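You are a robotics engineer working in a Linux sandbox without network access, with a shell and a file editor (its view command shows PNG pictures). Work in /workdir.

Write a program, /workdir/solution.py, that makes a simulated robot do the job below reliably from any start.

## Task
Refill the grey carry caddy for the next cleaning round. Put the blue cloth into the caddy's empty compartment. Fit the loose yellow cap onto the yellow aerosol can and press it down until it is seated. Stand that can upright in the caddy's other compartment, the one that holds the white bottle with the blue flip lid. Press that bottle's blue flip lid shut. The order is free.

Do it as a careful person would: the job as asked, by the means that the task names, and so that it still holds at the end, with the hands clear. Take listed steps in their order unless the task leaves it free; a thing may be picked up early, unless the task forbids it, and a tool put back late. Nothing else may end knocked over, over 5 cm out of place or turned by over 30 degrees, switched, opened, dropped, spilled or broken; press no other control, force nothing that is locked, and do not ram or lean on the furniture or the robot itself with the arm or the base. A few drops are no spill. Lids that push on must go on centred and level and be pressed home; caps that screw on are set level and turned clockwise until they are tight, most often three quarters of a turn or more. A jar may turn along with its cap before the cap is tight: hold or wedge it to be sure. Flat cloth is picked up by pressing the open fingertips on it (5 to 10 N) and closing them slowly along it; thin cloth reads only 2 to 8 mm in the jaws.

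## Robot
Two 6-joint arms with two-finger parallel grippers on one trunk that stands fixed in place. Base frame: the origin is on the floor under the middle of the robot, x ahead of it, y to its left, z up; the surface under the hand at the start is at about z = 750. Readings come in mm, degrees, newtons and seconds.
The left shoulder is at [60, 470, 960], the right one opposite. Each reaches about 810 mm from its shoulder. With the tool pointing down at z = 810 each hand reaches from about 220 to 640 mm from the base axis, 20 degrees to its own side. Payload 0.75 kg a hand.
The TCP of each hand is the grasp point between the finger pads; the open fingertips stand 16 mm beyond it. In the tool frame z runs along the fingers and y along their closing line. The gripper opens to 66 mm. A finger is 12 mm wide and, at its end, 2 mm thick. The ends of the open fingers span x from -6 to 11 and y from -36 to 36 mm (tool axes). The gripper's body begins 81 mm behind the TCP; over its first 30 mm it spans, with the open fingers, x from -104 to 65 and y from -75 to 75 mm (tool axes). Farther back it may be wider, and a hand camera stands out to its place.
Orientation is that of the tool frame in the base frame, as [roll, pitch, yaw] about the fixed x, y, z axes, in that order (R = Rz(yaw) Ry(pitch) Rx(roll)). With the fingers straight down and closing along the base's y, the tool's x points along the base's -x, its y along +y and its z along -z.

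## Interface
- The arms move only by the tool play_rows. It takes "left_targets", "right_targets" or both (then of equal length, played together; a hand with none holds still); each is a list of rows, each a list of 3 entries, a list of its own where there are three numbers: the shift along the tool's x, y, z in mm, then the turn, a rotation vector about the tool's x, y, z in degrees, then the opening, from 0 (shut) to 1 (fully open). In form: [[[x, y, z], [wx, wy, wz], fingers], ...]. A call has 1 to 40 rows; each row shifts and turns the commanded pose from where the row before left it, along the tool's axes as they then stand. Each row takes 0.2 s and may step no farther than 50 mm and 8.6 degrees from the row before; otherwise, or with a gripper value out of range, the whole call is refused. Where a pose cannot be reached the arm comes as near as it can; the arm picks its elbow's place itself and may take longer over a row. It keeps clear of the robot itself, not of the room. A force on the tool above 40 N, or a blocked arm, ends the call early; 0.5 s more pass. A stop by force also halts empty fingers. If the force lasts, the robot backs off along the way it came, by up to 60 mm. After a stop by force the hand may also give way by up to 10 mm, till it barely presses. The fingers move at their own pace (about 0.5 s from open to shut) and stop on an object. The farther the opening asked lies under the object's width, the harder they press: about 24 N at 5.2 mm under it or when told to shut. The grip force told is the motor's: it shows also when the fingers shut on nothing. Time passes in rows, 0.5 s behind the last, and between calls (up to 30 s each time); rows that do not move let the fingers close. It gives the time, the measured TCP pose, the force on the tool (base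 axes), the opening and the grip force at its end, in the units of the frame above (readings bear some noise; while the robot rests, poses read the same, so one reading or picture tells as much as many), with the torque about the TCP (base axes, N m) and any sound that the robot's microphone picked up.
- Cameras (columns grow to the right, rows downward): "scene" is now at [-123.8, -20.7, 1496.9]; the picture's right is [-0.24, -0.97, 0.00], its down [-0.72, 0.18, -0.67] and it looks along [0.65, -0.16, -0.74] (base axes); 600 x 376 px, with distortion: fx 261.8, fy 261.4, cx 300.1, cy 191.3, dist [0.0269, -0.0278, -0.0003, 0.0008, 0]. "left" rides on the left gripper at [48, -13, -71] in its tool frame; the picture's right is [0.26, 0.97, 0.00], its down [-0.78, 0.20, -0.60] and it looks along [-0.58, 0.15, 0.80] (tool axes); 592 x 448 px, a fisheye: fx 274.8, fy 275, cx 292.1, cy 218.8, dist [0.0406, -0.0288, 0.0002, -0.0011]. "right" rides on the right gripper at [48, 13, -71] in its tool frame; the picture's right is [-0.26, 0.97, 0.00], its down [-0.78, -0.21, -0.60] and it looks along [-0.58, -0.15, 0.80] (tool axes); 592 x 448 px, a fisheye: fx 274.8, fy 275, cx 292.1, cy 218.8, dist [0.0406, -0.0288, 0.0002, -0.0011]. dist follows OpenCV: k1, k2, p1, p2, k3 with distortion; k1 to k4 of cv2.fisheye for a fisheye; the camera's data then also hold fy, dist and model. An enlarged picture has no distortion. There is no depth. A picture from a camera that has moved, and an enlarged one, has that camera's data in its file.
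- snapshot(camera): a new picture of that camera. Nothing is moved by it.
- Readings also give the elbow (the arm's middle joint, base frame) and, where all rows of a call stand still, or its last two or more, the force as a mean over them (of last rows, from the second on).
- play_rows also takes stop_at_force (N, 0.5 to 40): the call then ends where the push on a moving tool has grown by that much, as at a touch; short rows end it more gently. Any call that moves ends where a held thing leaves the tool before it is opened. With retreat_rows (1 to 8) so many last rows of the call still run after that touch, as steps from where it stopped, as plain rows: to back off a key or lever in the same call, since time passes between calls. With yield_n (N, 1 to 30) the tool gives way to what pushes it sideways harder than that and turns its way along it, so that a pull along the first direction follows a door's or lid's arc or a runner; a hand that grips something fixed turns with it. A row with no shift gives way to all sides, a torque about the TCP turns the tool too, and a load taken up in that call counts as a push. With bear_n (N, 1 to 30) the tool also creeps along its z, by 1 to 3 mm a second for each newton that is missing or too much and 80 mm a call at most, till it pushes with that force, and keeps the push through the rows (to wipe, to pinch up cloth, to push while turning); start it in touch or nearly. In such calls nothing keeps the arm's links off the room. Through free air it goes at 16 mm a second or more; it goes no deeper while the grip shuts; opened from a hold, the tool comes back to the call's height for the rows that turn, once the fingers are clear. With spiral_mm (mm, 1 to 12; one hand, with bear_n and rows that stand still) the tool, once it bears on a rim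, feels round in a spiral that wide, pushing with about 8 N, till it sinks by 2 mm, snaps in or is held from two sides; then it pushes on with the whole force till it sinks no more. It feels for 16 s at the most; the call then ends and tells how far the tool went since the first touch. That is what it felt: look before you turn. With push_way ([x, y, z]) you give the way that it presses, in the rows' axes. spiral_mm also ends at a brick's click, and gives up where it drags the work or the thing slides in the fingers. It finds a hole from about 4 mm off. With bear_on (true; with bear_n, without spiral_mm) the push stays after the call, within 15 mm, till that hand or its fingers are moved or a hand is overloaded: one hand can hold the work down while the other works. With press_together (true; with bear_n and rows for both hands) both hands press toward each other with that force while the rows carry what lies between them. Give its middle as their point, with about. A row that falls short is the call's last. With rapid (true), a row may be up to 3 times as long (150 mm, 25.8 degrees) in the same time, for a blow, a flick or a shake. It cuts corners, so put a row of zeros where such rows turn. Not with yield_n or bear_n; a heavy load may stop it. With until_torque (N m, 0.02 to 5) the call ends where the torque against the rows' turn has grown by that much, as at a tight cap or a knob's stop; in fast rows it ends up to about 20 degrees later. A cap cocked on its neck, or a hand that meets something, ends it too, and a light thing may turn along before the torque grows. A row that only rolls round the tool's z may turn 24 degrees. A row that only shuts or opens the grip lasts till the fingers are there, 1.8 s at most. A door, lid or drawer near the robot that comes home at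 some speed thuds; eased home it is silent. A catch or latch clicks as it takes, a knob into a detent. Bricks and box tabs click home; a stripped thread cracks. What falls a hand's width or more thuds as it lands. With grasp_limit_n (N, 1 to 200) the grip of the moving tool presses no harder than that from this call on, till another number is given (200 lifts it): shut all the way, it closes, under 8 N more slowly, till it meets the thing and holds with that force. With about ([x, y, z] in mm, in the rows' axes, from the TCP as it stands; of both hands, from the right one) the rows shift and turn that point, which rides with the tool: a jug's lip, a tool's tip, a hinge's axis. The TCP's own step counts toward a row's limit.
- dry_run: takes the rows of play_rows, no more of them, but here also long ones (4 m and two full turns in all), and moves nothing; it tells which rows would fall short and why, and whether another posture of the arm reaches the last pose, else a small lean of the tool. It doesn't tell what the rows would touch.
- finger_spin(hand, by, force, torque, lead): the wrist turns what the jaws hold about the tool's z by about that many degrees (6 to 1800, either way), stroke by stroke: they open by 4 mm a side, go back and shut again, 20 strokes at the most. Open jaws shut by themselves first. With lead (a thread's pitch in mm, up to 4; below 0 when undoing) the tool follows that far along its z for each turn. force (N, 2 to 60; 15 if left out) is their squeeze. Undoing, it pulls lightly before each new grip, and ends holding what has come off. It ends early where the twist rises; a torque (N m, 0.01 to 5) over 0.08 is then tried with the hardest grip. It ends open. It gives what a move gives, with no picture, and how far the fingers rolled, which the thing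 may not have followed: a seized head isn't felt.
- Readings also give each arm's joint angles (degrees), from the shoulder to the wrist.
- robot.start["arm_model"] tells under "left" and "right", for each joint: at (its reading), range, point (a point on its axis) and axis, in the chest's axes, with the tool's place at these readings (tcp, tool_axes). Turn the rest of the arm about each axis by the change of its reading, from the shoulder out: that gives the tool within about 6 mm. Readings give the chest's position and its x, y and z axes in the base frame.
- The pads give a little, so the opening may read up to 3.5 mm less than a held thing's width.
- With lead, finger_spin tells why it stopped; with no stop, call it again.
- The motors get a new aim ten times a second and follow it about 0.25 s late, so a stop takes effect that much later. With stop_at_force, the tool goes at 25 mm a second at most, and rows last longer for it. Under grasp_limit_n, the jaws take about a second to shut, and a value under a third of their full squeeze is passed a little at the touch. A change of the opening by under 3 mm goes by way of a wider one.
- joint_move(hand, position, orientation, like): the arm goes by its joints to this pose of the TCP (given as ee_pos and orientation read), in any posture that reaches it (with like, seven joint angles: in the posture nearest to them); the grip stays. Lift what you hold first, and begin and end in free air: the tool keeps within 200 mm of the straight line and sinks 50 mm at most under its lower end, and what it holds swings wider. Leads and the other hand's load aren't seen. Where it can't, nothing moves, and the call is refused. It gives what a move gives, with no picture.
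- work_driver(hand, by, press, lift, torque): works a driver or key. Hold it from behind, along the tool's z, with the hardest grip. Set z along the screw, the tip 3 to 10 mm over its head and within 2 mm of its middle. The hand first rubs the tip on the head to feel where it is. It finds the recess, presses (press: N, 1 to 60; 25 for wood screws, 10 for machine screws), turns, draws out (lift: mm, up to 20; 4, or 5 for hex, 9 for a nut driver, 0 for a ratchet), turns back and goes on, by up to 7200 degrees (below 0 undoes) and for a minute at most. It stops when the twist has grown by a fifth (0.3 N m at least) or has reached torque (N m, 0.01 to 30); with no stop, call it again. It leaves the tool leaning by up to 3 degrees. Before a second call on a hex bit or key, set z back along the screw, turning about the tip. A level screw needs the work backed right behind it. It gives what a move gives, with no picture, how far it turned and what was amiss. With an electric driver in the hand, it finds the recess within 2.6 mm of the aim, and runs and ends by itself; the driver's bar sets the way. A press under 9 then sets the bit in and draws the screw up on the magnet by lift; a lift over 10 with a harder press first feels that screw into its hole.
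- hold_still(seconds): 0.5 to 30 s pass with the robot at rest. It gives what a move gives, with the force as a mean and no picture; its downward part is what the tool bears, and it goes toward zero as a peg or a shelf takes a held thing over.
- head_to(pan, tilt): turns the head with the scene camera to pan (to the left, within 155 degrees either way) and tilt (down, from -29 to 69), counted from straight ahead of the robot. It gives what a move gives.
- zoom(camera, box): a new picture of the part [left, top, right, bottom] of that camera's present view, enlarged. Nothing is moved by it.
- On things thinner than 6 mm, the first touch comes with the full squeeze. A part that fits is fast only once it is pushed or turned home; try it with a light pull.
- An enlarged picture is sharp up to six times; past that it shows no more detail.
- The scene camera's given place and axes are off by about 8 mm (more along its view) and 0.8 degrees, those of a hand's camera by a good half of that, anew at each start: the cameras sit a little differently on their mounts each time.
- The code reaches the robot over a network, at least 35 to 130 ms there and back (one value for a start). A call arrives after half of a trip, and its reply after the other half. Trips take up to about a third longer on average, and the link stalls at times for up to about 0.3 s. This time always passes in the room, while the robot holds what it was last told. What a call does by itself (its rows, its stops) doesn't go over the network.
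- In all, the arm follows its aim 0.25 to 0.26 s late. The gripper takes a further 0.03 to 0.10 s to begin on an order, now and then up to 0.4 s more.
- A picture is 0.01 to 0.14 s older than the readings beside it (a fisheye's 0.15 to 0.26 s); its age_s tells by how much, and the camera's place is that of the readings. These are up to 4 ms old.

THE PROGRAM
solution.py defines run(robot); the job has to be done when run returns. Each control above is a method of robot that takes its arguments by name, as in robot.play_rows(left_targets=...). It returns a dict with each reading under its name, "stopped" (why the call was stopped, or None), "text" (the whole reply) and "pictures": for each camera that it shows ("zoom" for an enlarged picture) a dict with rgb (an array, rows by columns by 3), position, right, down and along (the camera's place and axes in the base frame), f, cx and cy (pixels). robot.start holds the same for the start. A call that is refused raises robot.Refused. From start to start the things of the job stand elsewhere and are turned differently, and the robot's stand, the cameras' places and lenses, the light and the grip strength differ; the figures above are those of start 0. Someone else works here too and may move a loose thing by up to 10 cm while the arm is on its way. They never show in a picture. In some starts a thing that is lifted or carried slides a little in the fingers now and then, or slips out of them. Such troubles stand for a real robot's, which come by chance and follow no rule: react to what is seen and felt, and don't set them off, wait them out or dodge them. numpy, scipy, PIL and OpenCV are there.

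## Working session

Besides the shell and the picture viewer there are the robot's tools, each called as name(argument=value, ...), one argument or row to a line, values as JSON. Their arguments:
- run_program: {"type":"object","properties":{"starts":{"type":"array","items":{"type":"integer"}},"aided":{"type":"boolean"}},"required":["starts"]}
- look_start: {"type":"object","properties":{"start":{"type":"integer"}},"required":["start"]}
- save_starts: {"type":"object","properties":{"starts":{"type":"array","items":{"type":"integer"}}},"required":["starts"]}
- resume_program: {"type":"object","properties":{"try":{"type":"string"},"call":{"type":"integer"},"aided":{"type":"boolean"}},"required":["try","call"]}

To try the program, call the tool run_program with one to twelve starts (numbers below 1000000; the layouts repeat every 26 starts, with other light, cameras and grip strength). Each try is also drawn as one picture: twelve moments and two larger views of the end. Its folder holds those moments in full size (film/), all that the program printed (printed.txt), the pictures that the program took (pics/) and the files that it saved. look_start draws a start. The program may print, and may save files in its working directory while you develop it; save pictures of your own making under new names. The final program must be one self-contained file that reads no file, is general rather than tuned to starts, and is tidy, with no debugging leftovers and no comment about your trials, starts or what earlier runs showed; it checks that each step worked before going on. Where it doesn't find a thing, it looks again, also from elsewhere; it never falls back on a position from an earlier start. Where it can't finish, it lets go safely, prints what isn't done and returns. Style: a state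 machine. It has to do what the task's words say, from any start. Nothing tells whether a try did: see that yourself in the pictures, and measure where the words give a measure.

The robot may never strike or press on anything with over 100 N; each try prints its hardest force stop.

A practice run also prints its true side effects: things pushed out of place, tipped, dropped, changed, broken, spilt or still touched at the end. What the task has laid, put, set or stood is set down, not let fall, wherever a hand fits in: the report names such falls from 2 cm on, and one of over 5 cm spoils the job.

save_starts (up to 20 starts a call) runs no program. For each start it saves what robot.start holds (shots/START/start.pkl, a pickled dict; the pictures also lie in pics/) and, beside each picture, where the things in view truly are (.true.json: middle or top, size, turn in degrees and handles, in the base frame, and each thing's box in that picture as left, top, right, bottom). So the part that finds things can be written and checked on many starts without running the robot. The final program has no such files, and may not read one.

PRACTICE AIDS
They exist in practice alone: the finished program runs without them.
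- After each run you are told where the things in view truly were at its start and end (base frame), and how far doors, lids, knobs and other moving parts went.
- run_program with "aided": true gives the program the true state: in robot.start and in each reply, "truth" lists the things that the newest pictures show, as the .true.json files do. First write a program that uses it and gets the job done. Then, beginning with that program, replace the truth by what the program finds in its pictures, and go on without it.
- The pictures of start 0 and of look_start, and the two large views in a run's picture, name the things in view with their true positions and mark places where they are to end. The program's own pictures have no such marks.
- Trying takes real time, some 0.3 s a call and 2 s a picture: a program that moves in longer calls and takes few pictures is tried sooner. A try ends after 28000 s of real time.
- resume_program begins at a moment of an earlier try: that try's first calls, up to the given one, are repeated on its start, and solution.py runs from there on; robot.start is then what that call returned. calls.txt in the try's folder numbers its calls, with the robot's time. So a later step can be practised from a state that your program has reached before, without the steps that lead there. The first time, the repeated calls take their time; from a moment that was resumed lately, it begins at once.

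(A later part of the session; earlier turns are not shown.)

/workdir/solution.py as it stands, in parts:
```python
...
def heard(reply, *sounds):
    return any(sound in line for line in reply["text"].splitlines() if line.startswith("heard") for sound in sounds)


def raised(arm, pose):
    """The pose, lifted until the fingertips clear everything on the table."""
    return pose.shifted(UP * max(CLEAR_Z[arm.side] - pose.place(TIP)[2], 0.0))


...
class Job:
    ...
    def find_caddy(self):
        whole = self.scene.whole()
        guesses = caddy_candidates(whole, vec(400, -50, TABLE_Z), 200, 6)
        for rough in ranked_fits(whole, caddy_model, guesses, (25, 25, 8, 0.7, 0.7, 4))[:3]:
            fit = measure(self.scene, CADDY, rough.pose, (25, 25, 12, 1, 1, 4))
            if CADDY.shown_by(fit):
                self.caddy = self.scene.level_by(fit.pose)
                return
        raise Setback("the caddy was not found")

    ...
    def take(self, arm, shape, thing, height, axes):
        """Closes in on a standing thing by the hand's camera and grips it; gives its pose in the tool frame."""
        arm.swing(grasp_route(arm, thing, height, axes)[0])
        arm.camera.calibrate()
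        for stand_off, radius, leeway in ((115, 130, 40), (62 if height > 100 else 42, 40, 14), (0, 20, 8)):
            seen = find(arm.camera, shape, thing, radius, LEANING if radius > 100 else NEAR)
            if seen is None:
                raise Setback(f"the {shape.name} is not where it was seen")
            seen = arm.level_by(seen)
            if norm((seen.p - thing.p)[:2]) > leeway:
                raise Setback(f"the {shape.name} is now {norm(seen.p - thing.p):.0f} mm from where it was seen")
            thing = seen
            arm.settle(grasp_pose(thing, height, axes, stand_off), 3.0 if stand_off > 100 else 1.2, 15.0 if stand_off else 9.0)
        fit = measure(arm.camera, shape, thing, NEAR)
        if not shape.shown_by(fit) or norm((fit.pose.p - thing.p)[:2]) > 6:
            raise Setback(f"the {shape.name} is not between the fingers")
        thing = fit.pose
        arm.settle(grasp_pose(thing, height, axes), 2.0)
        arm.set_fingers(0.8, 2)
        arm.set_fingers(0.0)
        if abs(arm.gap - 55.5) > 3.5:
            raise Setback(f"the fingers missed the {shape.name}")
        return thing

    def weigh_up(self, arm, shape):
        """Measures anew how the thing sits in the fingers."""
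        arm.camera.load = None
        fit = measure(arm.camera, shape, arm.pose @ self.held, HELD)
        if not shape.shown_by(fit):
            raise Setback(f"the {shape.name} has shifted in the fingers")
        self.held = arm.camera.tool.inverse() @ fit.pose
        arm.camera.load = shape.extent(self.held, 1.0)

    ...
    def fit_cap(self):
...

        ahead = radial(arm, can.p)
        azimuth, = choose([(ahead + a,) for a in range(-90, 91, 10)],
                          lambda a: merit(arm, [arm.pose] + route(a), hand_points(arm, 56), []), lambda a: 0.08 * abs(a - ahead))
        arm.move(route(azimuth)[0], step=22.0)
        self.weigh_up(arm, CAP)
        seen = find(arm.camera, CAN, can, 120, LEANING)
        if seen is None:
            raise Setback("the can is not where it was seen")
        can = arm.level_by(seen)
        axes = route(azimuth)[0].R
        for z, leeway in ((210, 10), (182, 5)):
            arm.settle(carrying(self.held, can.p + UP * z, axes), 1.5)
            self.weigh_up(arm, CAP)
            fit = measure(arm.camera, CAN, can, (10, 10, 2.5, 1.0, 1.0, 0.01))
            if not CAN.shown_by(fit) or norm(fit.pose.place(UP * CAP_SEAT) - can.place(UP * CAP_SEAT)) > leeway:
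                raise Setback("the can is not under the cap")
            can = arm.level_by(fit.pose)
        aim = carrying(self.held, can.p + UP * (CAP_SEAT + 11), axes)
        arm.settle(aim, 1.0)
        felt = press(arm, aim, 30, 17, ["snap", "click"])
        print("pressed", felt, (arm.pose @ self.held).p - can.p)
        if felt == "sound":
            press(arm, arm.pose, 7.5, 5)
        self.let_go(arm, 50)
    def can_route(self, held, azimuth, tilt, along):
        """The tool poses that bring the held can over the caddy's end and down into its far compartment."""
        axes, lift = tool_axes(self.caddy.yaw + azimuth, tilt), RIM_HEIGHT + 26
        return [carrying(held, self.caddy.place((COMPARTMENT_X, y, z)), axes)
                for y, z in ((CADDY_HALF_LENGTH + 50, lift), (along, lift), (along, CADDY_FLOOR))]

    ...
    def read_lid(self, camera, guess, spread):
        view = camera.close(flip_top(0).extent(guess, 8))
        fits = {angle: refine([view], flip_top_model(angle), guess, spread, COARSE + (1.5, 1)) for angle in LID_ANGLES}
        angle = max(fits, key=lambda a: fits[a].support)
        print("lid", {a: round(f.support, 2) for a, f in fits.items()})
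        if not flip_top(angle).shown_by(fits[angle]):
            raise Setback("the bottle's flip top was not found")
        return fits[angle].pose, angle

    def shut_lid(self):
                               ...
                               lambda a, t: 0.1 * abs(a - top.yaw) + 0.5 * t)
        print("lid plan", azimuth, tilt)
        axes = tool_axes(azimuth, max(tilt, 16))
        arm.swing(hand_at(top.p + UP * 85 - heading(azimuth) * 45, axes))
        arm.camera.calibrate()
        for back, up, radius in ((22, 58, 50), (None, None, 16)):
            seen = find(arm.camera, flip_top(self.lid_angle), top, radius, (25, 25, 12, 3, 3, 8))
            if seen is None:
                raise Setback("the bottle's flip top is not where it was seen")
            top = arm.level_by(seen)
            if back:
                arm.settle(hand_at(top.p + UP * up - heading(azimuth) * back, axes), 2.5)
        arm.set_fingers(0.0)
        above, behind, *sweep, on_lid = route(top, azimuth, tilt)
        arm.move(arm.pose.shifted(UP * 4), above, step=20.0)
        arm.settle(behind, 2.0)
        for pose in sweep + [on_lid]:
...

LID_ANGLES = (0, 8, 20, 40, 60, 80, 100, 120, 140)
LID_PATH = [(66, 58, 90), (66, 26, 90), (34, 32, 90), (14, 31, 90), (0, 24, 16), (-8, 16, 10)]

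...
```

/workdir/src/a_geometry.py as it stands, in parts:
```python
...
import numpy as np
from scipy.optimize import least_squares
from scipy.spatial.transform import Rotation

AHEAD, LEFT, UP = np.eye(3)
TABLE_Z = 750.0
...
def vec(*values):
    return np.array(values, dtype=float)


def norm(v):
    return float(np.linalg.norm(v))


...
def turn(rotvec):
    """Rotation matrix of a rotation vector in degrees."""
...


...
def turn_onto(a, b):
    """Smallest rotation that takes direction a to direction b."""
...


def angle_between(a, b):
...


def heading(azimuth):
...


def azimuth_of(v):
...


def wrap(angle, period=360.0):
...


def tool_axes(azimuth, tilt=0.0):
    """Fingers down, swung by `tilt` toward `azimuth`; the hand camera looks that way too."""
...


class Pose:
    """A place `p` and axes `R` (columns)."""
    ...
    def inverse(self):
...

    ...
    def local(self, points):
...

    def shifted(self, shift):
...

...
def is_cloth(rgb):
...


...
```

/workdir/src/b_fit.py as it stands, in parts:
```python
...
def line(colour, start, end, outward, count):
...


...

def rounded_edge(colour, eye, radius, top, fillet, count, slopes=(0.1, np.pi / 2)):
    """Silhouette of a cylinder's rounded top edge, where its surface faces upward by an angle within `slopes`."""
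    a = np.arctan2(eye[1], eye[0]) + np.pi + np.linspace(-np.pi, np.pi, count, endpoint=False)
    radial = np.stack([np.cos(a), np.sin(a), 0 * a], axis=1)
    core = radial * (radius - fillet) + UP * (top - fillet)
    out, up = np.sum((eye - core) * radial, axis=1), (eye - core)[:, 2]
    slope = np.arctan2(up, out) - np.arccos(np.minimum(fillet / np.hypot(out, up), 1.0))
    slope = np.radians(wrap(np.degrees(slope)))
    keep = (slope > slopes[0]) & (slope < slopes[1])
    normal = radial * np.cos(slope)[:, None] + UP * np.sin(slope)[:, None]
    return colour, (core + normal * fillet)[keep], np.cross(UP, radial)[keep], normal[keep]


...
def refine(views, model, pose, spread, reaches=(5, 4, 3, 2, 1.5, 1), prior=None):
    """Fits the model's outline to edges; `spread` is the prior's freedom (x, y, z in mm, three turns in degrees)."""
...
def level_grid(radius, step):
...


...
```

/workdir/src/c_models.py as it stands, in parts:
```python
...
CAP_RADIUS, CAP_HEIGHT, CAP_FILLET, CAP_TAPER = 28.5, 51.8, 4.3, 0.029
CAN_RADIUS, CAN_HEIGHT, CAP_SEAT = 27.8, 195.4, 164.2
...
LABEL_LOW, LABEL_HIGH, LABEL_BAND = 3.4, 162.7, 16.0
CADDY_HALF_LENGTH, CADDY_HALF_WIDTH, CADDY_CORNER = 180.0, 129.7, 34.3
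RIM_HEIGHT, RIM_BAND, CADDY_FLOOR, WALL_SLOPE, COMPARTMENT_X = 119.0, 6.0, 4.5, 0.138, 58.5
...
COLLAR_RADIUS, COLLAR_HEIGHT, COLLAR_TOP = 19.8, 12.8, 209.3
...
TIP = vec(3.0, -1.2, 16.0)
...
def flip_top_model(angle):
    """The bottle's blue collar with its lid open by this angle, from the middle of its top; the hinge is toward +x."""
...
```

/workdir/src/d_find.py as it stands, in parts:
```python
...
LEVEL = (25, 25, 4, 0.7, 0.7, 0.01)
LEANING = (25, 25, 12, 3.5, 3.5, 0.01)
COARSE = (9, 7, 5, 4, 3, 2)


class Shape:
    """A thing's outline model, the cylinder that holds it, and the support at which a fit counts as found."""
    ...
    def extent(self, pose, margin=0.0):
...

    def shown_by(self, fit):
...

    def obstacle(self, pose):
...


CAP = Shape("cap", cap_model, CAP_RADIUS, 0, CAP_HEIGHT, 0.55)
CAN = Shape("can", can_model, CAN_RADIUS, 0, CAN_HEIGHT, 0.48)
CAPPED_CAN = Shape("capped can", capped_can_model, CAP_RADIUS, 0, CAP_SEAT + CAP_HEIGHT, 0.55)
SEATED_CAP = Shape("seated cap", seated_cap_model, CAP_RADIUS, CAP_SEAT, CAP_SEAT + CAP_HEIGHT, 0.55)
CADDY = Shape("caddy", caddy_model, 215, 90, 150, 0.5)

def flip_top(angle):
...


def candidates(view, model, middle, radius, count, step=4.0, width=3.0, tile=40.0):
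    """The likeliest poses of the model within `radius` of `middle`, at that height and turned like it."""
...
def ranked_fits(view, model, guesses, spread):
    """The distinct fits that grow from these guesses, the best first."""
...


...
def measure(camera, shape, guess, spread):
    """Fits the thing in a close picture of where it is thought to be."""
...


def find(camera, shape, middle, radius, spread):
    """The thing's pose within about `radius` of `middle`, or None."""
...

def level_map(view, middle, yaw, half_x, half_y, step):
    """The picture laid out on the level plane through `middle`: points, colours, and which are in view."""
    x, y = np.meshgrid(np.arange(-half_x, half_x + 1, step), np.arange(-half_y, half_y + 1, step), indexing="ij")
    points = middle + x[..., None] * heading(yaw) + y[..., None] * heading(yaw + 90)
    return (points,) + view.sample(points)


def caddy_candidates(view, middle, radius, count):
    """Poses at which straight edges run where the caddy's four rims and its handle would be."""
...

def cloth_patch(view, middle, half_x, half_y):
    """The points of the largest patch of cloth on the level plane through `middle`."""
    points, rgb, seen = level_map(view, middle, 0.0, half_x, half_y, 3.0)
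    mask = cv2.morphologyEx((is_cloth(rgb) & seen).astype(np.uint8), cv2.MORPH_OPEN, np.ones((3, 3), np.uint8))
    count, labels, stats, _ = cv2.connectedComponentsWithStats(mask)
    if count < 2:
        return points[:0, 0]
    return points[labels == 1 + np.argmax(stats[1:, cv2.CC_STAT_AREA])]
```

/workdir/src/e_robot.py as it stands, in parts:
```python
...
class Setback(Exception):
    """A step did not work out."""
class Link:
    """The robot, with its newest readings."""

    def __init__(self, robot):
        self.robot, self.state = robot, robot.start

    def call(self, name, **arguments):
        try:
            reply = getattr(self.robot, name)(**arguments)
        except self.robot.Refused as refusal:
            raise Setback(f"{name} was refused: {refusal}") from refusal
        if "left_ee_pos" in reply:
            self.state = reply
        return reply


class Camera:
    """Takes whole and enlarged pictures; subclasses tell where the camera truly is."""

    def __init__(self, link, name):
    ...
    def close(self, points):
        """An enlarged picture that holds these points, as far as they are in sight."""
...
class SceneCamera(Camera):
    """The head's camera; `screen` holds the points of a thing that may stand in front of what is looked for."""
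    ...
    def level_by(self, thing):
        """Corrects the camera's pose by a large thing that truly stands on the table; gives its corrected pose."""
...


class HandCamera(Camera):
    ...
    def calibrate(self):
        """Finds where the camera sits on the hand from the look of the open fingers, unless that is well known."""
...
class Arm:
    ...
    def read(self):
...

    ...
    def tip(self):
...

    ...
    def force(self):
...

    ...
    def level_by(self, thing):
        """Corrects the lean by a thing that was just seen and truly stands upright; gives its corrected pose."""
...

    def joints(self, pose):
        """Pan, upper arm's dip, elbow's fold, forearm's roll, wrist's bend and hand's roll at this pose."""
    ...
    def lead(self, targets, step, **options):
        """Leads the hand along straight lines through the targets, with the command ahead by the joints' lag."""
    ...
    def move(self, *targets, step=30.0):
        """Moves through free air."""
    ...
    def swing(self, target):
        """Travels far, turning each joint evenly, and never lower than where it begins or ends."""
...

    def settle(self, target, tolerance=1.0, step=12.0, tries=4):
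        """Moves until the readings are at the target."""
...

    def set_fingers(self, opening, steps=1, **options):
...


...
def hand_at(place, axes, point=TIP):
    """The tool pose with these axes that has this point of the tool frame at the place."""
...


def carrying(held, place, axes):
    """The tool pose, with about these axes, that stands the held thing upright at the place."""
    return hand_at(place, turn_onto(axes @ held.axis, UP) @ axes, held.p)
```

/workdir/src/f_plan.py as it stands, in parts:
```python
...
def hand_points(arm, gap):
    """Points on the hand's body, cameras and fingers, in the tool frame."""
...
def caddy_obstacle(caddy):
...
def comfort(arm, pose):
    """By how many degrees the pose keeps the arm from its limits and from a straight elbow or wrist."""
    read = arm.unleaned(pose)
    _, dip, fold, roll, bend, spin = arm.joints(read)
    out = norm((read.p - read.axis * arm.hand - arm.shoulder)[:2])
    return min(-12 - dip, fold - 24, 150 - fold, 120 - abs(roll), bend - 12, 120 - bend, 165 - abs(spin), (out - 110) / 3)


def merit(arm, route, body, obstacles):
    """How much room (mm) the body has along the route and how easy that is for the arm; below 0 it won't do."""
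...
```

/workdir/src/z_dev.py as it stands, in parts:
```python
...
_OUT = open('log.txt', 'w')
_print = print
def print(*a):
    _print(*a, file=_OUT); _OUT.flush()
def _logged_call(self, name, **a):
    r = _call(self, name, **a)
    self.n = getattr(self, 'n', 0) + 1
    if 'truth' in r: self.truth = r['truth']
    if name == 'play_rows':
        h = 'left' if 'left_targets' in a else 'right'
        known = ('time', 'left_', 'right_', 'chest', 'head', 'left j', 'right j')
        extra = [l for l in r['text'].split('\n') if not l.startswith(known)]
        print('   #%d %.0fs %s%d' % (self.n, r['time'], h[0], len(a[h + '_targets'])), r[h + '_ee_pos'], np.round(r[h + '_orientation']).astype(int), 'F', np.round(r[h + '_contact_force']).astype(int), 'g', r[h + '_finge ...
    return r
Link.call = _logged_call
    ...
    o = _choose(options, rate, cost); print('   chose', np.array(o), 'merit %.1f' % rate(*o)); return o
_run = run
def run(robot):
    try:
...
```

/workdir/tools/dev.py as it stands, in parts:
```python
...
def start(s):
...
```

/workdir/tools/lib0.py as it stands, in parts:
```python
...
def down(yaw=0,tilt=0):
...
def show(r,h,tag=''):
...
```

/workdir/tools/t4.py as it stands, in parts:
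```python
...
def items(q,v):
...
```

```bash
cd /workdir && python3 - <<'EOF'
import re
def sub(f,a,b,n=1):
    s=open(f).read(); assert s.count(a)>=1,(f,a); open(f,'w').write(s.replace(a,b) if n==0 else s.replace(a,b,n))
sub('src/b_fit.py','slopes=(0.1, np.pi / 2)):','slopes=(0.1, 1.7)):')
sub('src/b_fit.py','''    slope = np.arctan2(up, out) - np.arccos(np.minimum(fillet / np.hypot(out, up), 1.0))
    slope = np.radians(wrap(np.degrees(slope)))
''','''    slope = np.arctan2(up, out) - np.where(up > 0, 1, -1) * np.arccos(np.minimum(fillet / np.hypot(out, up), 1.0))
''')
s=open('src/d_find.py').read()
s=s[:s.index('def cloth_patch')]+'''def cloth_points(view, middle, yaw, half_x, half_y):
    """The places, 3 mm apart on the level plane through `middle`, at which patches of the cloth's colour show."""
    points, rgb, seen = level_map(view, middle, yaw, half_x, half_y, 3.0)
    mask = cv2.morphologyEx((is_cloth(rgb) & seen).astype(np.uint8), cv2.MORPH_OPEN, np.ones((3, 3), np.uint8))
    _, labels, stats, _ = cv2.connectedComponentsWithStats(mask)
    return points[(mask > 0) & (stats[labels, cv2.CC_STAT_AREA] > 30)]


def box_corners(middle, half_x, half_y, half_z=0.0):
    return np.array([middle + (x * half_x, y * half_y, z * half_z) for x in (-1, 1) for y in (-1, 1) for z in (-1, 1)])
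'''
open('src/d_find.py','w').write(s)
sub('src/e_robot.py','''        self.robot, self.state = robot, robot.start
''','''        self.robot, self.state, self.sounds = robot, robot.start, []
''')
sub('src/e_robot.py','''    """The robot, with its newest readings."""''','''    """The robot, with its newest readings and the sounds that it has heard."""''')
sub('src/e_robot.py','''            self.state = reply
        return reply
''','''            self.state = reply
        self.sounds += [line for line in reply["text"].splitlines() if line.startswith("heard")]
        return reply

    def heard_latch(self):
        return any("snap" in line or "click" in line for line in self.sounds)
''')
sub('src/e_robot.py','''def carrying(held, place, axes):
    """The tool pose, with about these axes, that stands the held thing upright at the place."""
    return hand_at''','''def carrying(held, place, azimuth):
    """The tool pose, facing this way, that stands the held thing upright at the place."""
    axes = tool_axes(azimuth)
    return hand_at''')
sub('src/f_plan.py','fold - 24,','0.75 * (fold - 34),')
EOF
cat > src/g_job.py <<'EOF'


# ---------------------------------------------------------------- handling things

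PARK = {"left": Pose((280, 500, 1130), tool_axes(0)), "right": Pose((250, -500, 1150), tool_axes(0))}
LOOKOUTS = {"left": [((270, 330, 1130), -35), ((340, 420, 1130), 20), ((390, 180, 1110), -90)],
            "right": [((270, -400, 1130), 10), ((340, -230, 1130), 50)]}
CLEAR_Z = {"left": 1005.0, "right": 1030.0}
GRIPS = {CAP: (31.0, TIP - UP * 7), CAPPED_CAN: (148.0, TIP - UP * 11)}
HOVER = 115.0
HELD = (6, 6, 8, 4, 4, 4)
NEAR = (10, 10, 6, 1.5, 1.5, 0.01)


def raised(arm, pose):
    """The pose, lifted until the fingertips clear everything on the table."""
    return pose.shifted(UP * max(CLEAR_Z[arm.side] - pose.place(TIP)[2], 0.0))


def backed(pose, distance):
    return pose.shifted(-pose.axis * distance)


def radial(arm, place):
    return azimuth_of(place - arm.shoulder)


def grasp_pose(shape, thing, axes):
    height, point = GRIPS[shape]
    return hand_at(thing.place(UP * height), axes, point)


def approach(arm, pose):
    """The way from above to this pose, its last stretch along the fingers."""
    return [raised(arm, backed(pose, HOVER)), backed(pose, HOVER), pose]


def press(arm, aim, depth, force, till_latch=False):
    """Leads the hand down past `aim`; tells whether it came to push with the force or to hear a latch."""
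    base = arm.force[2]
    for travel in np.arange(2.5, depth + 1, 2.5):
        if till_latch and arm.link.heard_latch():
            return True
        if arm.lead([aim.shifted(-UP * travel)], 5.0)["stopped"] or arm.force[2] - base > force:
            return True
    return till_latch and arm.link.heard_latch()


class Hand(Arm):
    """An arm that fetches, holds and sets down things; `way_out` is the pose by which it leaves a tight place."""

    def __init__(self, link, side):
        super().__init__(link, side)
        self.shape = self.held = self.taken_from = self.way_out = None

    def rise(self):
        way_out, self.way_out = self.way_out, None
        if way_out is not None:
            self.move(way_out, step=12.0)
        if self.tip[2] < CLEAR_Z[self.side] - 10:
            self.move(raised(self, self.pose), step=20.0)

    def park(self):
        self.rise()
        if self.opening < 1:
            self.set_fingers(1.0)
        if norm(self.pose.p - PARK[self.side].p) > 25:
            self.swing(PARK[self.side])

    def close_in(self, shape, thing, aim, stand_offs):
        """Nears the pose `aim(thing)` in stages, each steered by the hand's camera; gives the thing's pose."""
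        self.swing(approach(self, aim(thing))[0])
        self.camera.calibrate()
        for stand_off, radius, leeway in zip([HOVER] + stand_offs, (130, 40, 20), (40, 14, 8)):
            first = stand_off == HOVER
            seen = find(self.camera, shape, thing, radius, LEANING if first else NEAR)
            if seen is None:
                raise Setback(f"the {shape.name} is not where it was seen")
            seen = self.level_by(seen)
            if norm((seen.p - thing.p)[:2]) > leeway:
                raise Setback(f"the {shape.name} is now {norm(seen.p - thing.p):.0f} mm from where it was seen")
            thing, self.way_out = seen, backed(aim(seen), HOVER)
            self.settle(backed(aim(thing), stand_off), 3.0 if first else 1.5, 15.0 if stand_off else 9.0)
        return thing

    def take(self, shape, thing, axes, lift):
        """Grips a standing thing and lifts it."""
        def aim(pose):
            return grasp_pose(shape, pose, axes)

        thing = self.close_in(shape, thing, aim, [42 if shape is CAP else 66, 0])
        fit = measure(self.camera, shape, thing, NEAR)
        if not shape.shown_by(fit) or norm((fit.pose.p - thing.p)[:2]) > 6:
            raise Setback(f"the {shape.name} is not between the fingers")
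        self.settle(aim(fit.pose), 2.0)
        self.set_fingers(0.8, 2)
        self.set_fingers(0.0)
        if not self.grips():
            raise Setback(f"the fingers missed the {shape.name}")
        self.shape, self.held, self.way_out = shape, self.pose.inverse() @ fit.pose, None
        self.taken_from = fit.pose.p, azimuth_of(axes[:, 1]) - 90
        self.move(self.pose.shifted(UP * lift), step=16.0)
        self.weigh_up()

    def grips(self):
        return abs(self.gap - 2 * CAN_RADIUS) < 4 and self.opening == 0

    def weigh_up(self):
        """Measures anew how the held thing sits in the fingers."""
        shape, guess, self.camera.load = self.shape, self.pose @ self.held, None
        if not self.grips():
            raise Setback(f"the {shape.name} has left the fingers")
        fit = measure(self.camera, shape, guess, HELD)
        for slide in (8, 16, 24):
            if fit.support < 0.7:
                fit = max(fit, measure(self.camera, shape, guess.shifted(-UP * slide), HELD), key=lambda f: f.support)
        if not shape.shown_by(fit):
            raise Setback(f"the {shape.name} has shifted in the fingers")
        self.held = self.camera.tool.inverse() @ fit.pose
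        self.camera.load = shape.extent(self.held, 1.0)

    def let_go(self):
        self.lead([self.pose], 10.0)
        self.set_fingers(0.75)
        self.set_fingers(1.0, 3)
        self.shape = self.held = self.camera.load = None
        self.way_out = backed(self.pose, 70.0)

    def set_down(self, place, azimuth):
        """Stands the held thing on what lies at about this place, and lets go."""
        above = carrying(self.held, place + UP * 16, azimuth)
        self.settle(above, 2.0)
        if not press(self, above, 36, 7):
            raise Setback(f"nothing was felt under the {self.shape.name}")
        self.let_go()

    def put_back(self):
        """Frees the hand: what it still holds goes back to where it was taken from."""
        if self.shape is not None and self.grips():
            place, azimuth = self.taken_from
            foot = (self.pose @ self.held).p
            height = max(foot[2], TABLE_Z + (CAN_HEIGHT + 25 if self.shape is CAP else RIM_HEIGHT + 20))
            self.move(self.pose.shifted(UP * (height - foot[2])), step=15.0)
            self.move(*[carrying(self.held, vec(*place[:2], z), azimuth) for z in (height, place[2] + 40)], step=15.0)
            self.set_down(place, azimuth)
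        elif self.side == "left":
            self.set_fingers(1.0)
        self.shape = self.held = self.camera.load = None
EOF
cat > src/h_job.py <<'EOF'


# ---------------------------------------------------------------- the job

LID_ANGLES = (0, 8, 20, 40, 60, 80, 100, 120, 140)
LID_PATH = [(66, 58, 90), (66, 26, 90), (34, 32, 90), (14, 31, 90), (0, 24, 22), (-8, 16, 16)]
CLOTH_PATH = [(-90, 325), (-55, 300), (-55, 190), (-68, 135), (-68, 70)]
CAN_SPOTS = [(66, 118), (62, 100), (60, 70), (60, 30)]
CAN_LIFT = RIM_HEIGHT + 20
TRIES, SETBACKS = 7, 16


class Job:
    """The job as a state machine: each state is a method that gives the next state, or None at the end."""

    def __init__(self, robot):
        self.link = Link(robot)
        self.scene, self.left, self.right = SceneCamera(self.link), Hand(self.link, "left"), Hand(self.link, "right")
        self.parts = {"the flip lid is not pressed shut": self.check_lid,
                      "the cloth is not in the empty compartment": self.check_cloth,
                      "the can does not stand capped in the caddy": self.check_can}
        self.undone, self.tries = set(self.parts), dict.fromkeys(self.parts, 0)
        self.caddy = self.top = self.lid_angle = self.cloth = self.can = self.cap = self.can_spot = None
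        self.lid_pressed = self.cap_pressed = False

    def run(self):
        state, setbacks = self.survey, 0
        while state is not None:
            try:
                state = state()
            except Setback as setback:
                print(f"Setback in {state.__name__}: {setback}.")
                setbacks += 1
                state = self.recover if setbacks < SETBACKS else self.give_up
        for part in self.undone:
            print(f"Not done: {part}.")

    # -- states that look and decide

    def survey(self):
        """With the hands clear, checks each part of the job and goes on with the first that is still open."""
        for hand in (self.right, self.left):
            hand.park()
        self.caddy = self.find_caddy()
        for part, check in self.parts.items():
            if self.tries[part] > TRIES:
                continue
            self.undone.add(part)
            self.tries[part] += 1
            state = check()
            if state is None:
                self.undone.discard(part)
                self.tries[part] -= 1
            elif self.tries[part] <= TRIES:
                return state
        return None

    def recover(self):
        for hand in (self.left, self.right):
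            hand.put_back()
        return self.survey

    def give_up(self):
        for hand in (self.left, self.right):
            for step in (hand.put_back, hand.park):
                try:
                    step()
                except Setback as setback:
                    print(f"Setback in clearing the {hand.side} hand: {setback}.")

    def viewpoints(self, hand):
        """The cameras to look with: first the head's, then the hand's from several places."""
        yield self.scene
        for place, azimuth in LOOKOUTS[hand.side]:
            hand.swing(Pose(place, tool_axes(azimuth)))
            hand.camera.calibrate()
            yield hand.camera

    def find_caddy(self):
        if self.caddy is not None:
            fit = measure(self.scene, CADDY, self.caddy, (25, 25, 4, 0.5, 0.5, 4))
            if fit.support > 0.65:
                return Pose((*fit.pose.p[:2], TABLE_Z), turn(UP * fit.pose.yaw))
        for pan, tilt in ((0, 52), (-15, 46), (15, 58)):
            self.link.call("head_to", pan=pan, tilt=tilt)
            whole = self.scene.whole()
            guesses = caddy_candidates(whole, vec(400, -50, TABLE_Z), 200, 6)
            for rough in ranked_fits(whole, caddy_model, guesses, (25, 25, 8, 0.7, 0.7, 4))[:3]:
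                fit = measure(self.scene, CADDY, rough.pose, (25, 25, 12, 1, 1, 4))
                if CADDY.shown_by(fit):
                    return self.scene.level_by(fit.pose)
        raise Setback("the caddy was not found")

    def check_lid(self):
        middle = Pose(self.caddy.place((COMPARTMENT_X, -60, COLLAR_TOP)), self.caddy.R)
        for camera in self.viewpoints(self.right):
            spread = (25, 25, 4, 0.7, 0.7, 12) if camera is self.scene else (25, 25, 12, 3.5, 3.5, 12)
            found = find_flip_top(camera, middle, 100, spread)
            if found is not None:
                self.top, self.lid_angle = found
                return None if self.lid_pressed and self.lid_angle <= 8 else self.shut_lid
        raise Setback("the bottle's flip top was not found")

    def see_cloth(self, camera):
        """Where the cloth shows within the rim of the near compartment, and where (on the table) outside it."""
        middle = vec(380, -280, TABLE_Z)
        view = camera.close(box_corners(middle + UP * 60, 280, 480, 60))
        points = cloth_points(view, middle, 0.0, 330, 510)
        eye = view.pose.p
        x, y, _ = self.caddy.local(eye + (points - eye) * (1 - RIM_HEIGHT / (eye[2] - TABLE_Z))).T
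        within = (x > -CADDY_HALF_WIDTH) & (x < 25) & (np.abs(y) < CADDY_HALF_LENGTH)
        return points[within], points[~within]

    def check_cloth(self):
        for camera in self.viewpoints(self.right):
            inside, self.cloth = self.see_cloth(camera)
            if len(self.cloth) > 30:
                return self.pick_cloth
            if len(inside) > 150:
                return None
        raise Setback("the cloth was not found")

    def check_can(self):
        if self.can_spot is not None:
            spot = Pose(self.caddy.place((*self.can_spot, CADDY_FLOOR)))
            if find(self.scene, SEATED_CAP, spot, 40, LEVEL) is not None:
                return None
        for camera in self.viewpoints(self.left):
            can = self.find_on_table(camera, CAPPED_CAN)
            if can is not None and SEATED_CAP.shown_by(measure(camera, SEATED_CAP, can, NEAR)):
                self.can = on_table(can)
                return self.pick_can if self.cap_pressed else self.press_cap
            can = self.find_on_table(camera, CAN)
            cap = can and self.find_on_table(camera, CAP, CAN.extent(can, 1))
            if cap is not None:
                self.can, self.cap = on_table(can), on_table(cap)
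                return self.pick_cap
        raise Setback("the can and its cap were not found standing on the table")

    def find_on_table(self, camera, shape, behind=None):
        self.scene.screen = behind
        pose = find(camera, shape, Pose((370, 230, TABLE_Z)), 240, LEVEL if camera is self.scene else LEANING)
        self.scene.screen = None
        return pose

    # -- the flip lid

    def shut_lid(self):
        """Sweeps the lid over with the shut fingertips, from behind its hinge, and presses it home."""
        hand, top, shape = self.right, self.top, flip_top(self.lid_angle)

        def route(azimuth, tilt):
            return [hand_at(top.place((x, 0, z)), tool_axes(azimuth, min(tilt, most))) for x, z, most in LID_PATH]

        azimuth, tilt = choose([(top.yaw + a, t) for a in range(-30, 41, 10) for t in (10, 16, 22, 28, 34)],
                               lambda a, t: merit(hand, route(a, t), hand_points(hand, 0), [caddy_obstacle(self.caddy)]),
                               lambda a, t: 0.1 * abs(a - top.yaw) + 0.4 * t)
        axes = tool_axes(azimuth, max(tilt, 16))
        hand.swing(hand_at(top.p + UP * 85 - heading(azimuth) * 45, axes))
        hand.camera.calibrate()
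        for radius in (50, 16):
            seen = find(hand.camera, shape, top, radius, (25, 25, 12, 3, 3, 8))
            if seen is None:
                raise Setback("the bottle's flip top is not where it was seen")
            top = hand.level_by(seen)
            hand.settle(hand_at(top.p + UP * 60 - heading(azimuth) * 22, axes), 2.5)
        hand.set_fingers(0.0)
        above, behind, *sweep = route(azimuth, tilt)
        hand.move(above, step=20.0)
        hand.settle(behind, 2.0)
        self.link.sounds.clear()
        hand.move(*sweep, step=5.0)
        self.lid_pressed = press(hand, sweep[-1], 30, 18, till_latch=True)
        return self.survey

    # -- the cloth

    def pick_cloth(self):
        """Presses the open fingertips on the cloth's middle, closes them slowly and lifts it."""
        hand, cloth = self.right, self.cloth
        middle = vec(*cv2.minAreaRect(cloth[:, :2].astype(np.float32))[0], TABLE_Z + 3)
        middle = cloth[np.argmin(np.linalg.norm(cloth - middle, axis=1))]

        def route(azimuth):
            return approach(hand, hand_at(middle + UP * 20, tool_axes(azimuth)))

        azimuth, = choose([(a,) for a in range(0, 181, 15)],
                          lambda a: merit(hand, route(a), hand_points(hand, 66), [caddy_obstacle(self.caddy)]),
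                          lambda a: 0.1 * abs(a - 90))
        high, _, low = route(azimuth)
        hand.swing(high)
        hand.settle(low, 3.0, 25.0)
        seen = self.see_cloth(self.scene)[1]
        if np.sum(cKDTree(cloth).query(seen)[0] > 12) > 0.03 * len(cloth):
            raise Setback("the cloth has moved")
        for _ in range(5):
            height = hand.tip[2]
            hand.set_fingers(1.0, 8, bear_n=7)
            if height - hand.tip[2] < 3:
                break
        hand.set_fingers(0.0, 14, bear_n=7)
        hand.move(hand.pose.shifted(UP * 40), step=10.0)
        self.check_cloth_held()
        hand.move(hand.pose.shifted(UP * (TABLE_Z + CLOTH_PATH[0][1] - hand.tip[2])), step=18.0)
        self.check_cloth_held()
        return self.stow_cloth

    def check_cloth_held(self):
        if self.right.gap < 1.0:
            raise Setback("the cloth is not in the fingers")

    def stow_cloth(self):
        """Lowers the hanging cloth along the divider into the near compartment."""
        hand = self.right

        def route(azimuth, lean, along):
            axes = tool_axes(self.caddy.yaw + azimuth, -lean)
            return [hand_at(self.caddy.place((x, along, z)), axes) for x, z in CLOTH_PATH]

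        def plan():
            return route(*choose([(a, t, y) for a in (150, 165, 180) for t in (8, 14, 20) for y in (-70, -35, 0)],
                                 lambda *o: merit(hand, route(*o), hand_points(hand, 33), [caddy_obstacle(self.caddy)]),
                                 lambda a, t, y: 0.03 * abs(y)))

        self.caddy = self.find_caddy()
        over, *down = plan()
        hand.move(over, step=22.0)
        hand.way_out = down[2]
        hand.move(*down, step=12.0)
        self.check_cloth_held()
        hand.set_fingers(0.5, 3)
        hand.move(*down[-2:0:-1], step=12.0)
        hand.way_out = None
        return self.survey

    # -- the cap

    def pick_cap(self):
        hand, cap = self.left, self.cap
        obstacles = [CAN.obstacle(self.can), caddy_obstacle(self.caddy)]
        body = np.concatenate([hand_points(hand, 66), np.linspace(hand.camera.mount.p, TIP, 12)])
        lift, ahead = CAN_HEIGHT + 40, radial(hand, cap.p)

        def rate(azimuth, tilt):
            pose = grasp_pose(CAP, cap, tool_axes(azimuth, tilt))
            return merit(hand, approach(hand, pose) + [pose.shifted(UP * lift)], body, obstacles)

        axes = tool_axes(*choose([(ahead + a, t) for a in range(-150, 151, 10) for t in (8, 16, 24, 32)], rate,
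                                 lambda a, t: 0.04 * abs(a - ahead) + 0.7 * t))
        hand.take(CAP, cap, axes, lift)
        return self.fit_cap

    def fit_cap(self):
        """Centres the held cap over the can by the hand's camera and presses it down till it snaps on."""
        hand, can = self.left, self.can

        def over(z, azimuth):
            return carrying(hand.held, can.p + UP * z, azimuth)

        def beside(azimuth):
            pose = hand_at(can.p + UP * LABEL_HIGH, over(0, azimuth).R, vec(4, -70, 112))
            return pose.shifted(UP * max(225 - ((pose @ hand.held).p - can.p)[2], 0))

        ahead = radial(hand, can.p)
        azimuth, = choose([(ahead + a,) for a in range(-90, 91, 10)],
                          lambda a: merit(hand, [hand.pose, beside(a), over(210, a), over(CAP_SEAT, a)], hand_points(hand, 56), []),
                          lambda a: 0.08 * abs(a - ahead))
        hand.move(beside(azimuth), step=22.0)
        hand.weigh_up()
        seen = find(hand.camera, CAN, can, 120, LEANING)
        if seen is None:
            raise Setback("the can is not where it was seen")
        can = hand.level_by(seen)
        for z, leeway in ((210, 10), (182, 5)):
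            hand.settle(over(z, azimuth), 1.5)
            hand.weigh_up()
            fit = measure(hand.camera, CAN, can, (10, 10, 2.5, 1.0, 1.0, 0.01))
            if not CAN.shown_by(fit) or norm(fit.pose.place(UP * CAP_SEAT) - can.place(UP * CAP_SEAT)) > leeway:
                raise Setback("the can is not under the cap")
            can = hand.level_by(fit.pose)
        self.link.sounds.clear()
        hand.settle(over(CAP_SEAT + 11, azimuth), 1.2)
        press(hand, over(CAP_SEAT + 11, azimuth), 30, 17, till_latch=True)
        self.cap_pressed = self.link.heard_latch()
        if self.cap_pressed:
            press(hand, hand.pose, 7.5, 5)
        hand.let_go()
        return self.survey

    def press_cap(self):
        """Presses a cap that lies loose on the can home with the shut fingertips."""
        hand, ahead = self.left, radial(self.left, self.can.p)

        def aim(can, azimuth, tilt):
            return hand_at(can.place(UP * (CAP_SEAT + CAP_HEIGHT + 18)), tool_axes(azimuth, tilt))

        facing_way = choose([(ahead + a, t) for a in range(-60, 61, 20) for t in (8, 16, 24, 32)],
                            lambda a, t: merit(hand, approach(hand, aim(self.can, a, t)), hand_points(hand, 66), []),
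                            lambda a, t: 0.05 * abs(a - ahead) + 0.4 * t)
        can = hand.close_in(SEATED_CAP, self.can, lambda pose: aim(pose, *facing_way), [30, 0])
        hand.set_fingers(0.0)
        self.link.sounds.clear()
        self.cap_pressed = press(hand, aim(can, *facing_way), 42, 25, till_latch=True)
        return self.survey

    # -- the can

    def can_route(self, held, azimuth, spot):
        """The tool poses that bring the held can over the caddy's end and down into its far compartment."""
        x, y = spot
        places = (x, CADDY_HALF_LENGTH + 50, CAN_LIFT), (x, y + 10, CAN_LIFT), (x, y, 70), (x, y, CADDY_FLOOR)
        return [carrying(held, self.caddy.place(place), self.caddy.yaw + azimuth) for place in places]

    def plan_can(self, held):
        """The merit, the hand's heading and the spot of the best way to stand the can in the caddy."""
        hand = self.left
        obstacles = [caddy_obstacle(self.caddy)]
        if self.top is not None:
            obstacles.append(BOTTLE.obstacle(self.top))
        body = hand_points(hand, 66)

        def rate(azimuth, spot):
            route = self.can_route(held, azimuth, spot)
            return min(merit(hand, route + [backed(route[-1], 70)], body, obstacles),
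                       merit(hand, route, CAPPED_CAN.extent(held), obstacles) + 8)
        return max((rate(azimuth, spot), azimuth, spot) for azimuth in range(-110, -69, 5) for spot in CAN_SPOTS)

    def pick_can(self):
        hand, can = self.left, self.can
        body = hand_points(hand, 66)
        holds = {tilt: grasp_pose(CAPPED_CAN, can, tool_axes(0, tilt)).inverse() @ can for tilt in (35, 42, 49, 56, 63, 70)}
        plans = {tilt: self.plan_can(held) for tilt, held in holds.items()}

        def rate(azimuth, tilt):
            pose = grasp_pose(CAPPED_CAN, can, tool_axes(azimuth, tilt))
            route = approach(hand, pose) + [pose.shifted(UP * CAN_LIFT), self.can_route(holds[tilt], *plans[tilt][1:])[0]]
            values = merit(hand, route, body, [caddy_obstacle(self.caddy)]), plans[tilt][0]
            return values[0] + 2 * values[1] if min(values) >= 0 else -1

        axes = tool_axes(*choose([(a, t) for a in range(-170, 61, 10) for t in plans], rate,
                                 lambda a, t: 0.04 * abs(a + 70) + 0.3 * t))
        hand.take(CAPPED_CAN, can, axes, CAN_LIFT)
        return self.stand_can

    def stand_can(self):
        """Brings the held can into the far compartment, steered by the head's camera, and stands it there."""
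        hand = self.left
        self.caddy = self.find_caddy()
        value, azimuth, spot = self.plan_can(hand.held)
        if value < 0:
            raise Setback("there is no room for the hand at the caddy")

        def route():
            return [pose.shifted(offset) for pose in self.can_route(hand.held, azimuth, spot)]

        offset = vec(0, 0, 0)
        hand.move(route()[0], step=18.0)
        hand.weigh_up()
        expected = hand.pose @ hand.held
        seen = find(self.scene, CAPPED_CAN, expected, 35, (20, 20, 10, 3, 3, 0.01))
        if seen is None:
            raise Setback("the held can was not seen beside the caddy")
        hand.lean = turn_onto(expected.axis, seen.axis) @ hand.lean
        offset = (hand.pose @ hand.held).p - seen.p
        if norm(self.caddy.p - self.find_caddy().p) > 6:
            raise Setback("the caddy has moved")
        hand.settle(route()[0], 3.0)
        hand.settle(route()[1], 3.0)
        hand.move(route()[2], step=10.0)
        hand.weigh_up()
        self.can_spot = spot
        hand.set_down(self.caddy.place((*spot, CADDY_FLOOR)) + offset, self.caddy.yaw + azimuth)
        return self.survey


def run(robot):
    Job(robot).run()
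EOF
python3 - <<'EOF'
def sub(f,a,b,n=1):
    s=open(f).read(); assert s.count(a)>=1,(f,a); open(f,'w').write(s.replace(a,b) if n==0 else s.replace(a,b,n))
sub('/workdir/src/a_geometry.py','from scipy.optimize import least_squares\n','from scipy.spatial import cKDTree\n')
sub('/workdir/src/d_find.py','''def level_map(''','''def find_flip_top(camera, middle, radius, spread):
    """The pose of the bottle's collar within about `radius` of `middle` and the angle of its lid, or None."""
    wide = camera.close(flip_top(0).extent(middle, radius))
    rough = [fit for model in map(flip_top_model, (0, 60, 120))
             for fit in ranked_fits(wide, model, candidates(wide, model, middle, radius, 3), spread)]
    if not rough:
        return None
    guess = max(rough, key=lambda fit: fit.support).pose
    view = camera.close(flip_top(0).extent(guess, 8))
    fits = {angle: refine([view], flip_top_model(angle), guess, spread, COARSE + (1.5, 1)) for angle in LID_ANGLES}
    angle = max(fits, key=lambda a: fits[a].support)
    return (fits[angle].pose, angle) if flip_top(angle).shown_by(fits[angle]) else None


def on_table(pose):
    return Pose((*pose.p[:2], TABLE_Z))


def level_map(''')
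sub('/workdir/src/d_find.py','''COARSE = (9, 7, 5, 4, 3, 2)
''','''COARSE = (9, 7, 5, 4, 3, 2)
LID_ANGLES = (0, 8, 20, 40, 60, 80, 100, 120, 140)
''')
sub('/workdir/src/h_job.py','''LID_ANGLES = (0, 8, 20, 40, 60, 80, 100, 120, 140)
''','')
sub('/workdir/src/d_find.py','''CADDY = Shape(''','''BOTTLE = Shape("bottle", None, 42, -COLLAR_TOP, 10, None)
CADDY = Shape(''')
s=open('/workdir/src/z_dev.py').read()
s=s.replace("_run = run\n",'''def _traced(name):
    f = getattr(Job, name)
    def g(self, *a):
        print('== %s %.0fs' % (name, self.link.state['time']))
        r = f(self, *a)
        if name.startswith('check_'): print('   ->', getattr(r, '__name__', r), {k: getattr(getattr(self, k), 'p', None) for k in ('caddy', 'top', 'can', 'cap')}, self.lid_angle)
        return r
    g.__name__ = name; setattr(Job, name, g)
for _n in 'survey recover give_up check_lid check_cloth check_can shut_lid pick_cloth stow_cloth pick_cap fit_cap press_cap pick_can stand_can'.split(): _traced(_n)
_see = Job.see_cloth
def _see2(self, camera):
    a, b = _see(self, camera); print('      cloth in', len(a), 'out', len(b), b.min(0) if len(b) else '', b.max(0) if len(b) else ''); return a, b
Job.see_cloth = _see2
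_plan = Job.plan_can
def _plan2(self, held):
    r = _plan(self, held); print('      plan_can tilt %.0f' % angle_between(held.axis, -UP), 'merit %.1f' % r[0], r[1:]); return r
Job.plan_can = _plan2
_run = run
''')
s=s.replace("""    _print(*a, file=_OUT); _OUT.flush()
""","""    _print(*a, file=_OUT); _OUT.flush()
    if str(a[0]).startswith(('Setback', 'Not done')): _print(*a)
""")
s=s.replace("    if 'truth' in r: self.truth = r['truth']\n","""    if 'truth' in r:
        old = self.__dict__.setdefault('known', {})
        for t in (r['truth']['things'] if isinstance(r['truth'], dict) else r['truth']):
            if t['name'] in ('cleaning cloth', 'carry caddy', 'furniture polish can', 'lid', 'cream cleaner') and 'centre' in t and (t['name'] != 'lid' or max(t['size']) > 50):
                c = vec(*t['centre'])
                if norm(c - old.get(t['name'], 0 * c)) > 2: print('         TRUE', t['name'], c); old[t['name']] = c
""")
open('/workdir/src/z_dev.py','w').write(s)
EOF
./build.sh dev
cat > tools/t12.py <<'EOF'
# offline planner check over all layouts
exec(open('/workdir/tools/dev.py').read())
class Done(Exception): pass
d,T=start(0)
class Rb: start=d
_choose=choose
for s in map(int,sys.argv[1:]):
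    _,T=start(s); J=Job(Rb()); J.caddy=Pose(T['caddy']); J.can=Pose(T['can']); J.cap=Pose(T['cap']); J.top=Pose(T['collar']); J.lid_angle=120
    J.cloth=T['cloth']+level_grid(129,6); J.find_caddy=lambda: J.caddy
    out=[]
    def choose(o,r,c):
        x=_choose(o,r,c); out.append('%s m%.0f'%(np.round(x).astype(int),r(*x))); raise Done
    _p=J.plan_can; P={}
    def pc(h): P[round(angle_between(h.axis,-UP))]=r=_p(h); return r
    J.plan_can=pc; t=time.time()
    for f in (J.shut_lid,J.pick_cloth,J.stow_cloth,J.pick_cap,J.pick_can):
        try: f()
        except Done: pass
        except Setback as e: out.append('FAIL '+f.__name__)
    tilt=int(out[-1].split(']')[0].split()[-1]) if 'FAIL' not in out[-1] else 56
    m,az,spot=P[tilt]; held=grasp_pose(CAPPED_CAN,J.can,tool_axes(0,tilt)).inverse()@J.can; R=J.can_route(held,az,spot)
    room=min(caddy_obstacle(J.caddy)(p.place(hand_points(J.left,66))).min() for p in R)
    print(s,T['caddy'][:2],T['can'][:2],' | '.join(out),'|| m%.0f'%m,az,spot,'fold %.0f room %.0f'%(J.left.joints(R[1])[2],room),'%.1fs'%(time.time()-t))
EOF
nproc; python3 tools/t12.py $(seq 0 25)
```

```text
2
0 [390. -90.] [360. 166.] [ 0 22] m54 | [90] m60 | [180  14   0] m33 | [-143    8] m47 | [-80  63] m134 || m37 -105 (66, 118) fold 53 room 20 1.6s
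1 [ 390. -140.] [338. 102.] [ 0 10] m52 | [90] m60 | [180  14   0] m33 | [-59   8] m55 | [-90  70] m127 || m34 -100 (66, 118) fold 53 room 16 1.5s
2 [ 440. -140.] [305.  93.] [10 22] m54 | [90] m60 | [180  14   0] m33 | [-35   8] m60 | [-100   70] m97 || m21 -90 (66, 118) fold 48 room 8 1.4s
3 [ 440. -140.] [226. 166.] [10 22] m54 | [90] m60 | [180  14   0] m33 | [-35   8] m60 | [-120   70] m100 || m21 -90 (66, 118) fold 48 room 8 1.5s
4 [ 440. -140.] [275. 162.] [10 22] m54 | [90] m60 | [180  14   0] m33 | [-65   8] m59 | [-100   70] m101 || m21 -90 (66, 118) fold 48 room 8 1.4s
5 [390. -90.] [265. 304.] [ 0 22] m54 | [90] m60 | [180  14   0] m33 | [-153    8] m53 | [-100   63] m134 || m37 -105 (66, 118) fold 53 room 20 1.6s
6 [ 440. -140.] [300. 248.] [10 22] m54 | [90] m60 | [180  14   0] m33 | [15  8] m53 | [-110   70] m101 || m21 -90 (66, 118) fold 48 room 8 1.4s
7 [390. -90.] [282. 311.] [ 0 22] m54 | [90] m60 | [180  14   0] m33 | [-153   16] m50 | [-100   63] m134 || m37 -105 (66, 118) fold 53 room 20 1.6s
8 [440. -90.] [260. 201.] [10 28] m54 | [90] m60 | [180  14 -35] m33 | [-29   8] m60 | [-110   70] m117 || m28 -100 (66, 118) fold 45 room 16 1.5s
9 [ 440. -140.] [251. 243.] [10 22] m54 | [90] m60 | [180  14   0] m33 | [-45   8] m60 | [-120   70] m100 || m21 -90 (66, 118) fold 48 room 8 1.4s
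10 [ 440. -140.] [338. 115.] [10 22] m54 | [90] m60 | [180  14   0] m33 | [-75   8] m56 | [-90  70] m101 || m21 -90 (66, 118) fold 48 room 8 1.4s
11 [440. -90.] [260. 129.] [10 28] m54 | [90] m60 | [180  14 -35] m33 | [-29   8] m60 | [-100   70] m114 || m28 -100 (66, 118) fold 45 room 16 1.4s
12 [ 390. -140.] [281. 232.] [ 0 10] m52 | [90] m60 | [180  14   0] m33 | [-129   24] m49 | [-110   70] m129 || m34 -100 (66, 118) fold 53 room 16 1.4s
13 [390. -90.] [352. 148.] [ 0 22] m54 | [90] m60 | [180  14   0] m33 | [-53   8] m55 | [-90  63] m133 || m37 -105 (66, 118) fold 53 room 20 1.5s
14 [390. -40.] [260. 230.] [ 0 28] m54 | [90] m60 | [180  14 -35] m33 | [-96   8] m58 | [-90  49] m135 || m38 -105 (66, 118) fold 54 room 18 1.5s
15 [440. -40.] [227. 172.] [20 34] m53 | [90] m60 | [180  14 -70] m33 | [-23   8] m60 | [-120   70] m129 || m35 -100 (66, 118) fold 54 room 16 1.5s
16 [390. -90.] [243. 262.] [ 0 22] m54 | [90] m60 | [180  14   0] m33 | [-133    8] m55 | [-110   63] m134 || m37 -105 (66, 118) fold 53 room 20 1.5s
17 [390. -90.] [254. 321.] [ 0 22] m54 | [90] m60 | [180  14   0] m33 | [7 8] m54 | [-100   56] m132 || m36 -100 (66, 118) fold 54 room 17 1.5s
18 [390. -40.] [334. 236.] [ 0 28] m54 | [90] m60 | [180  14 -35] m33 | [-66   8] m37 | [-70  49] m135 || m38 -105 (66, 118) fold 54 room 18 1.5s
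19 [440. -90.] [271. 298.] [10 28] m54 | [90] m60 | [180  14 -35] m33 | [21  8] m59 | [-100   63] m112 || m26 -100 (66, 118) fold 40 room 17 1.4s
20 [440. -90.] [245. 117.] [10 28] m54 | [90] m60 | [180  14 -35] m33 | [-29   8] m60 | [-110   70] m115 || m28 -100 (66, 118) fold 45 room 16 1.4s
21 [390. -90.] [348. 177.] [ 0 22] m54 | [90] m60 | [180  14   0] m33 | [-163   24] m52 | [-80  63] m134 || m37 -105 (66, 118) fold 53 room 20 1.4s
22 [390. -40.] [384. 242.] [ 0 28] m54 | [90] m60 | [180  14 -35] m33 | [-36   8] m24 | [-70  49] m135 || m38 -105 (66, 118) fold 54 room 18 1.5s
23 [440. -40.] [246. 210.] [20 34] m53 | [90] m60 | [180  14 -70] m33 | [-23   8] m60 | [-100   63] m127 || m34 -100 (66, 118) fold 50 room 17 1.4s
24 [ 440. -140.] [248. 105.] [10 22] m54 | [90] m60 | [180  14   0] m33 | [-35   8] m60 | [-100   70] m101 || m21 -90 (66, 118) fold 48 room 8 1.3s
25 [ 390. -140.] [231. 268.] [ 0 10] m52 | [90] m60 | [180  14   0] m33 | [11  8] m58 | [-110   63] m123 || m32 -100 (66, 118) fold 48 room 17 1.4s
```

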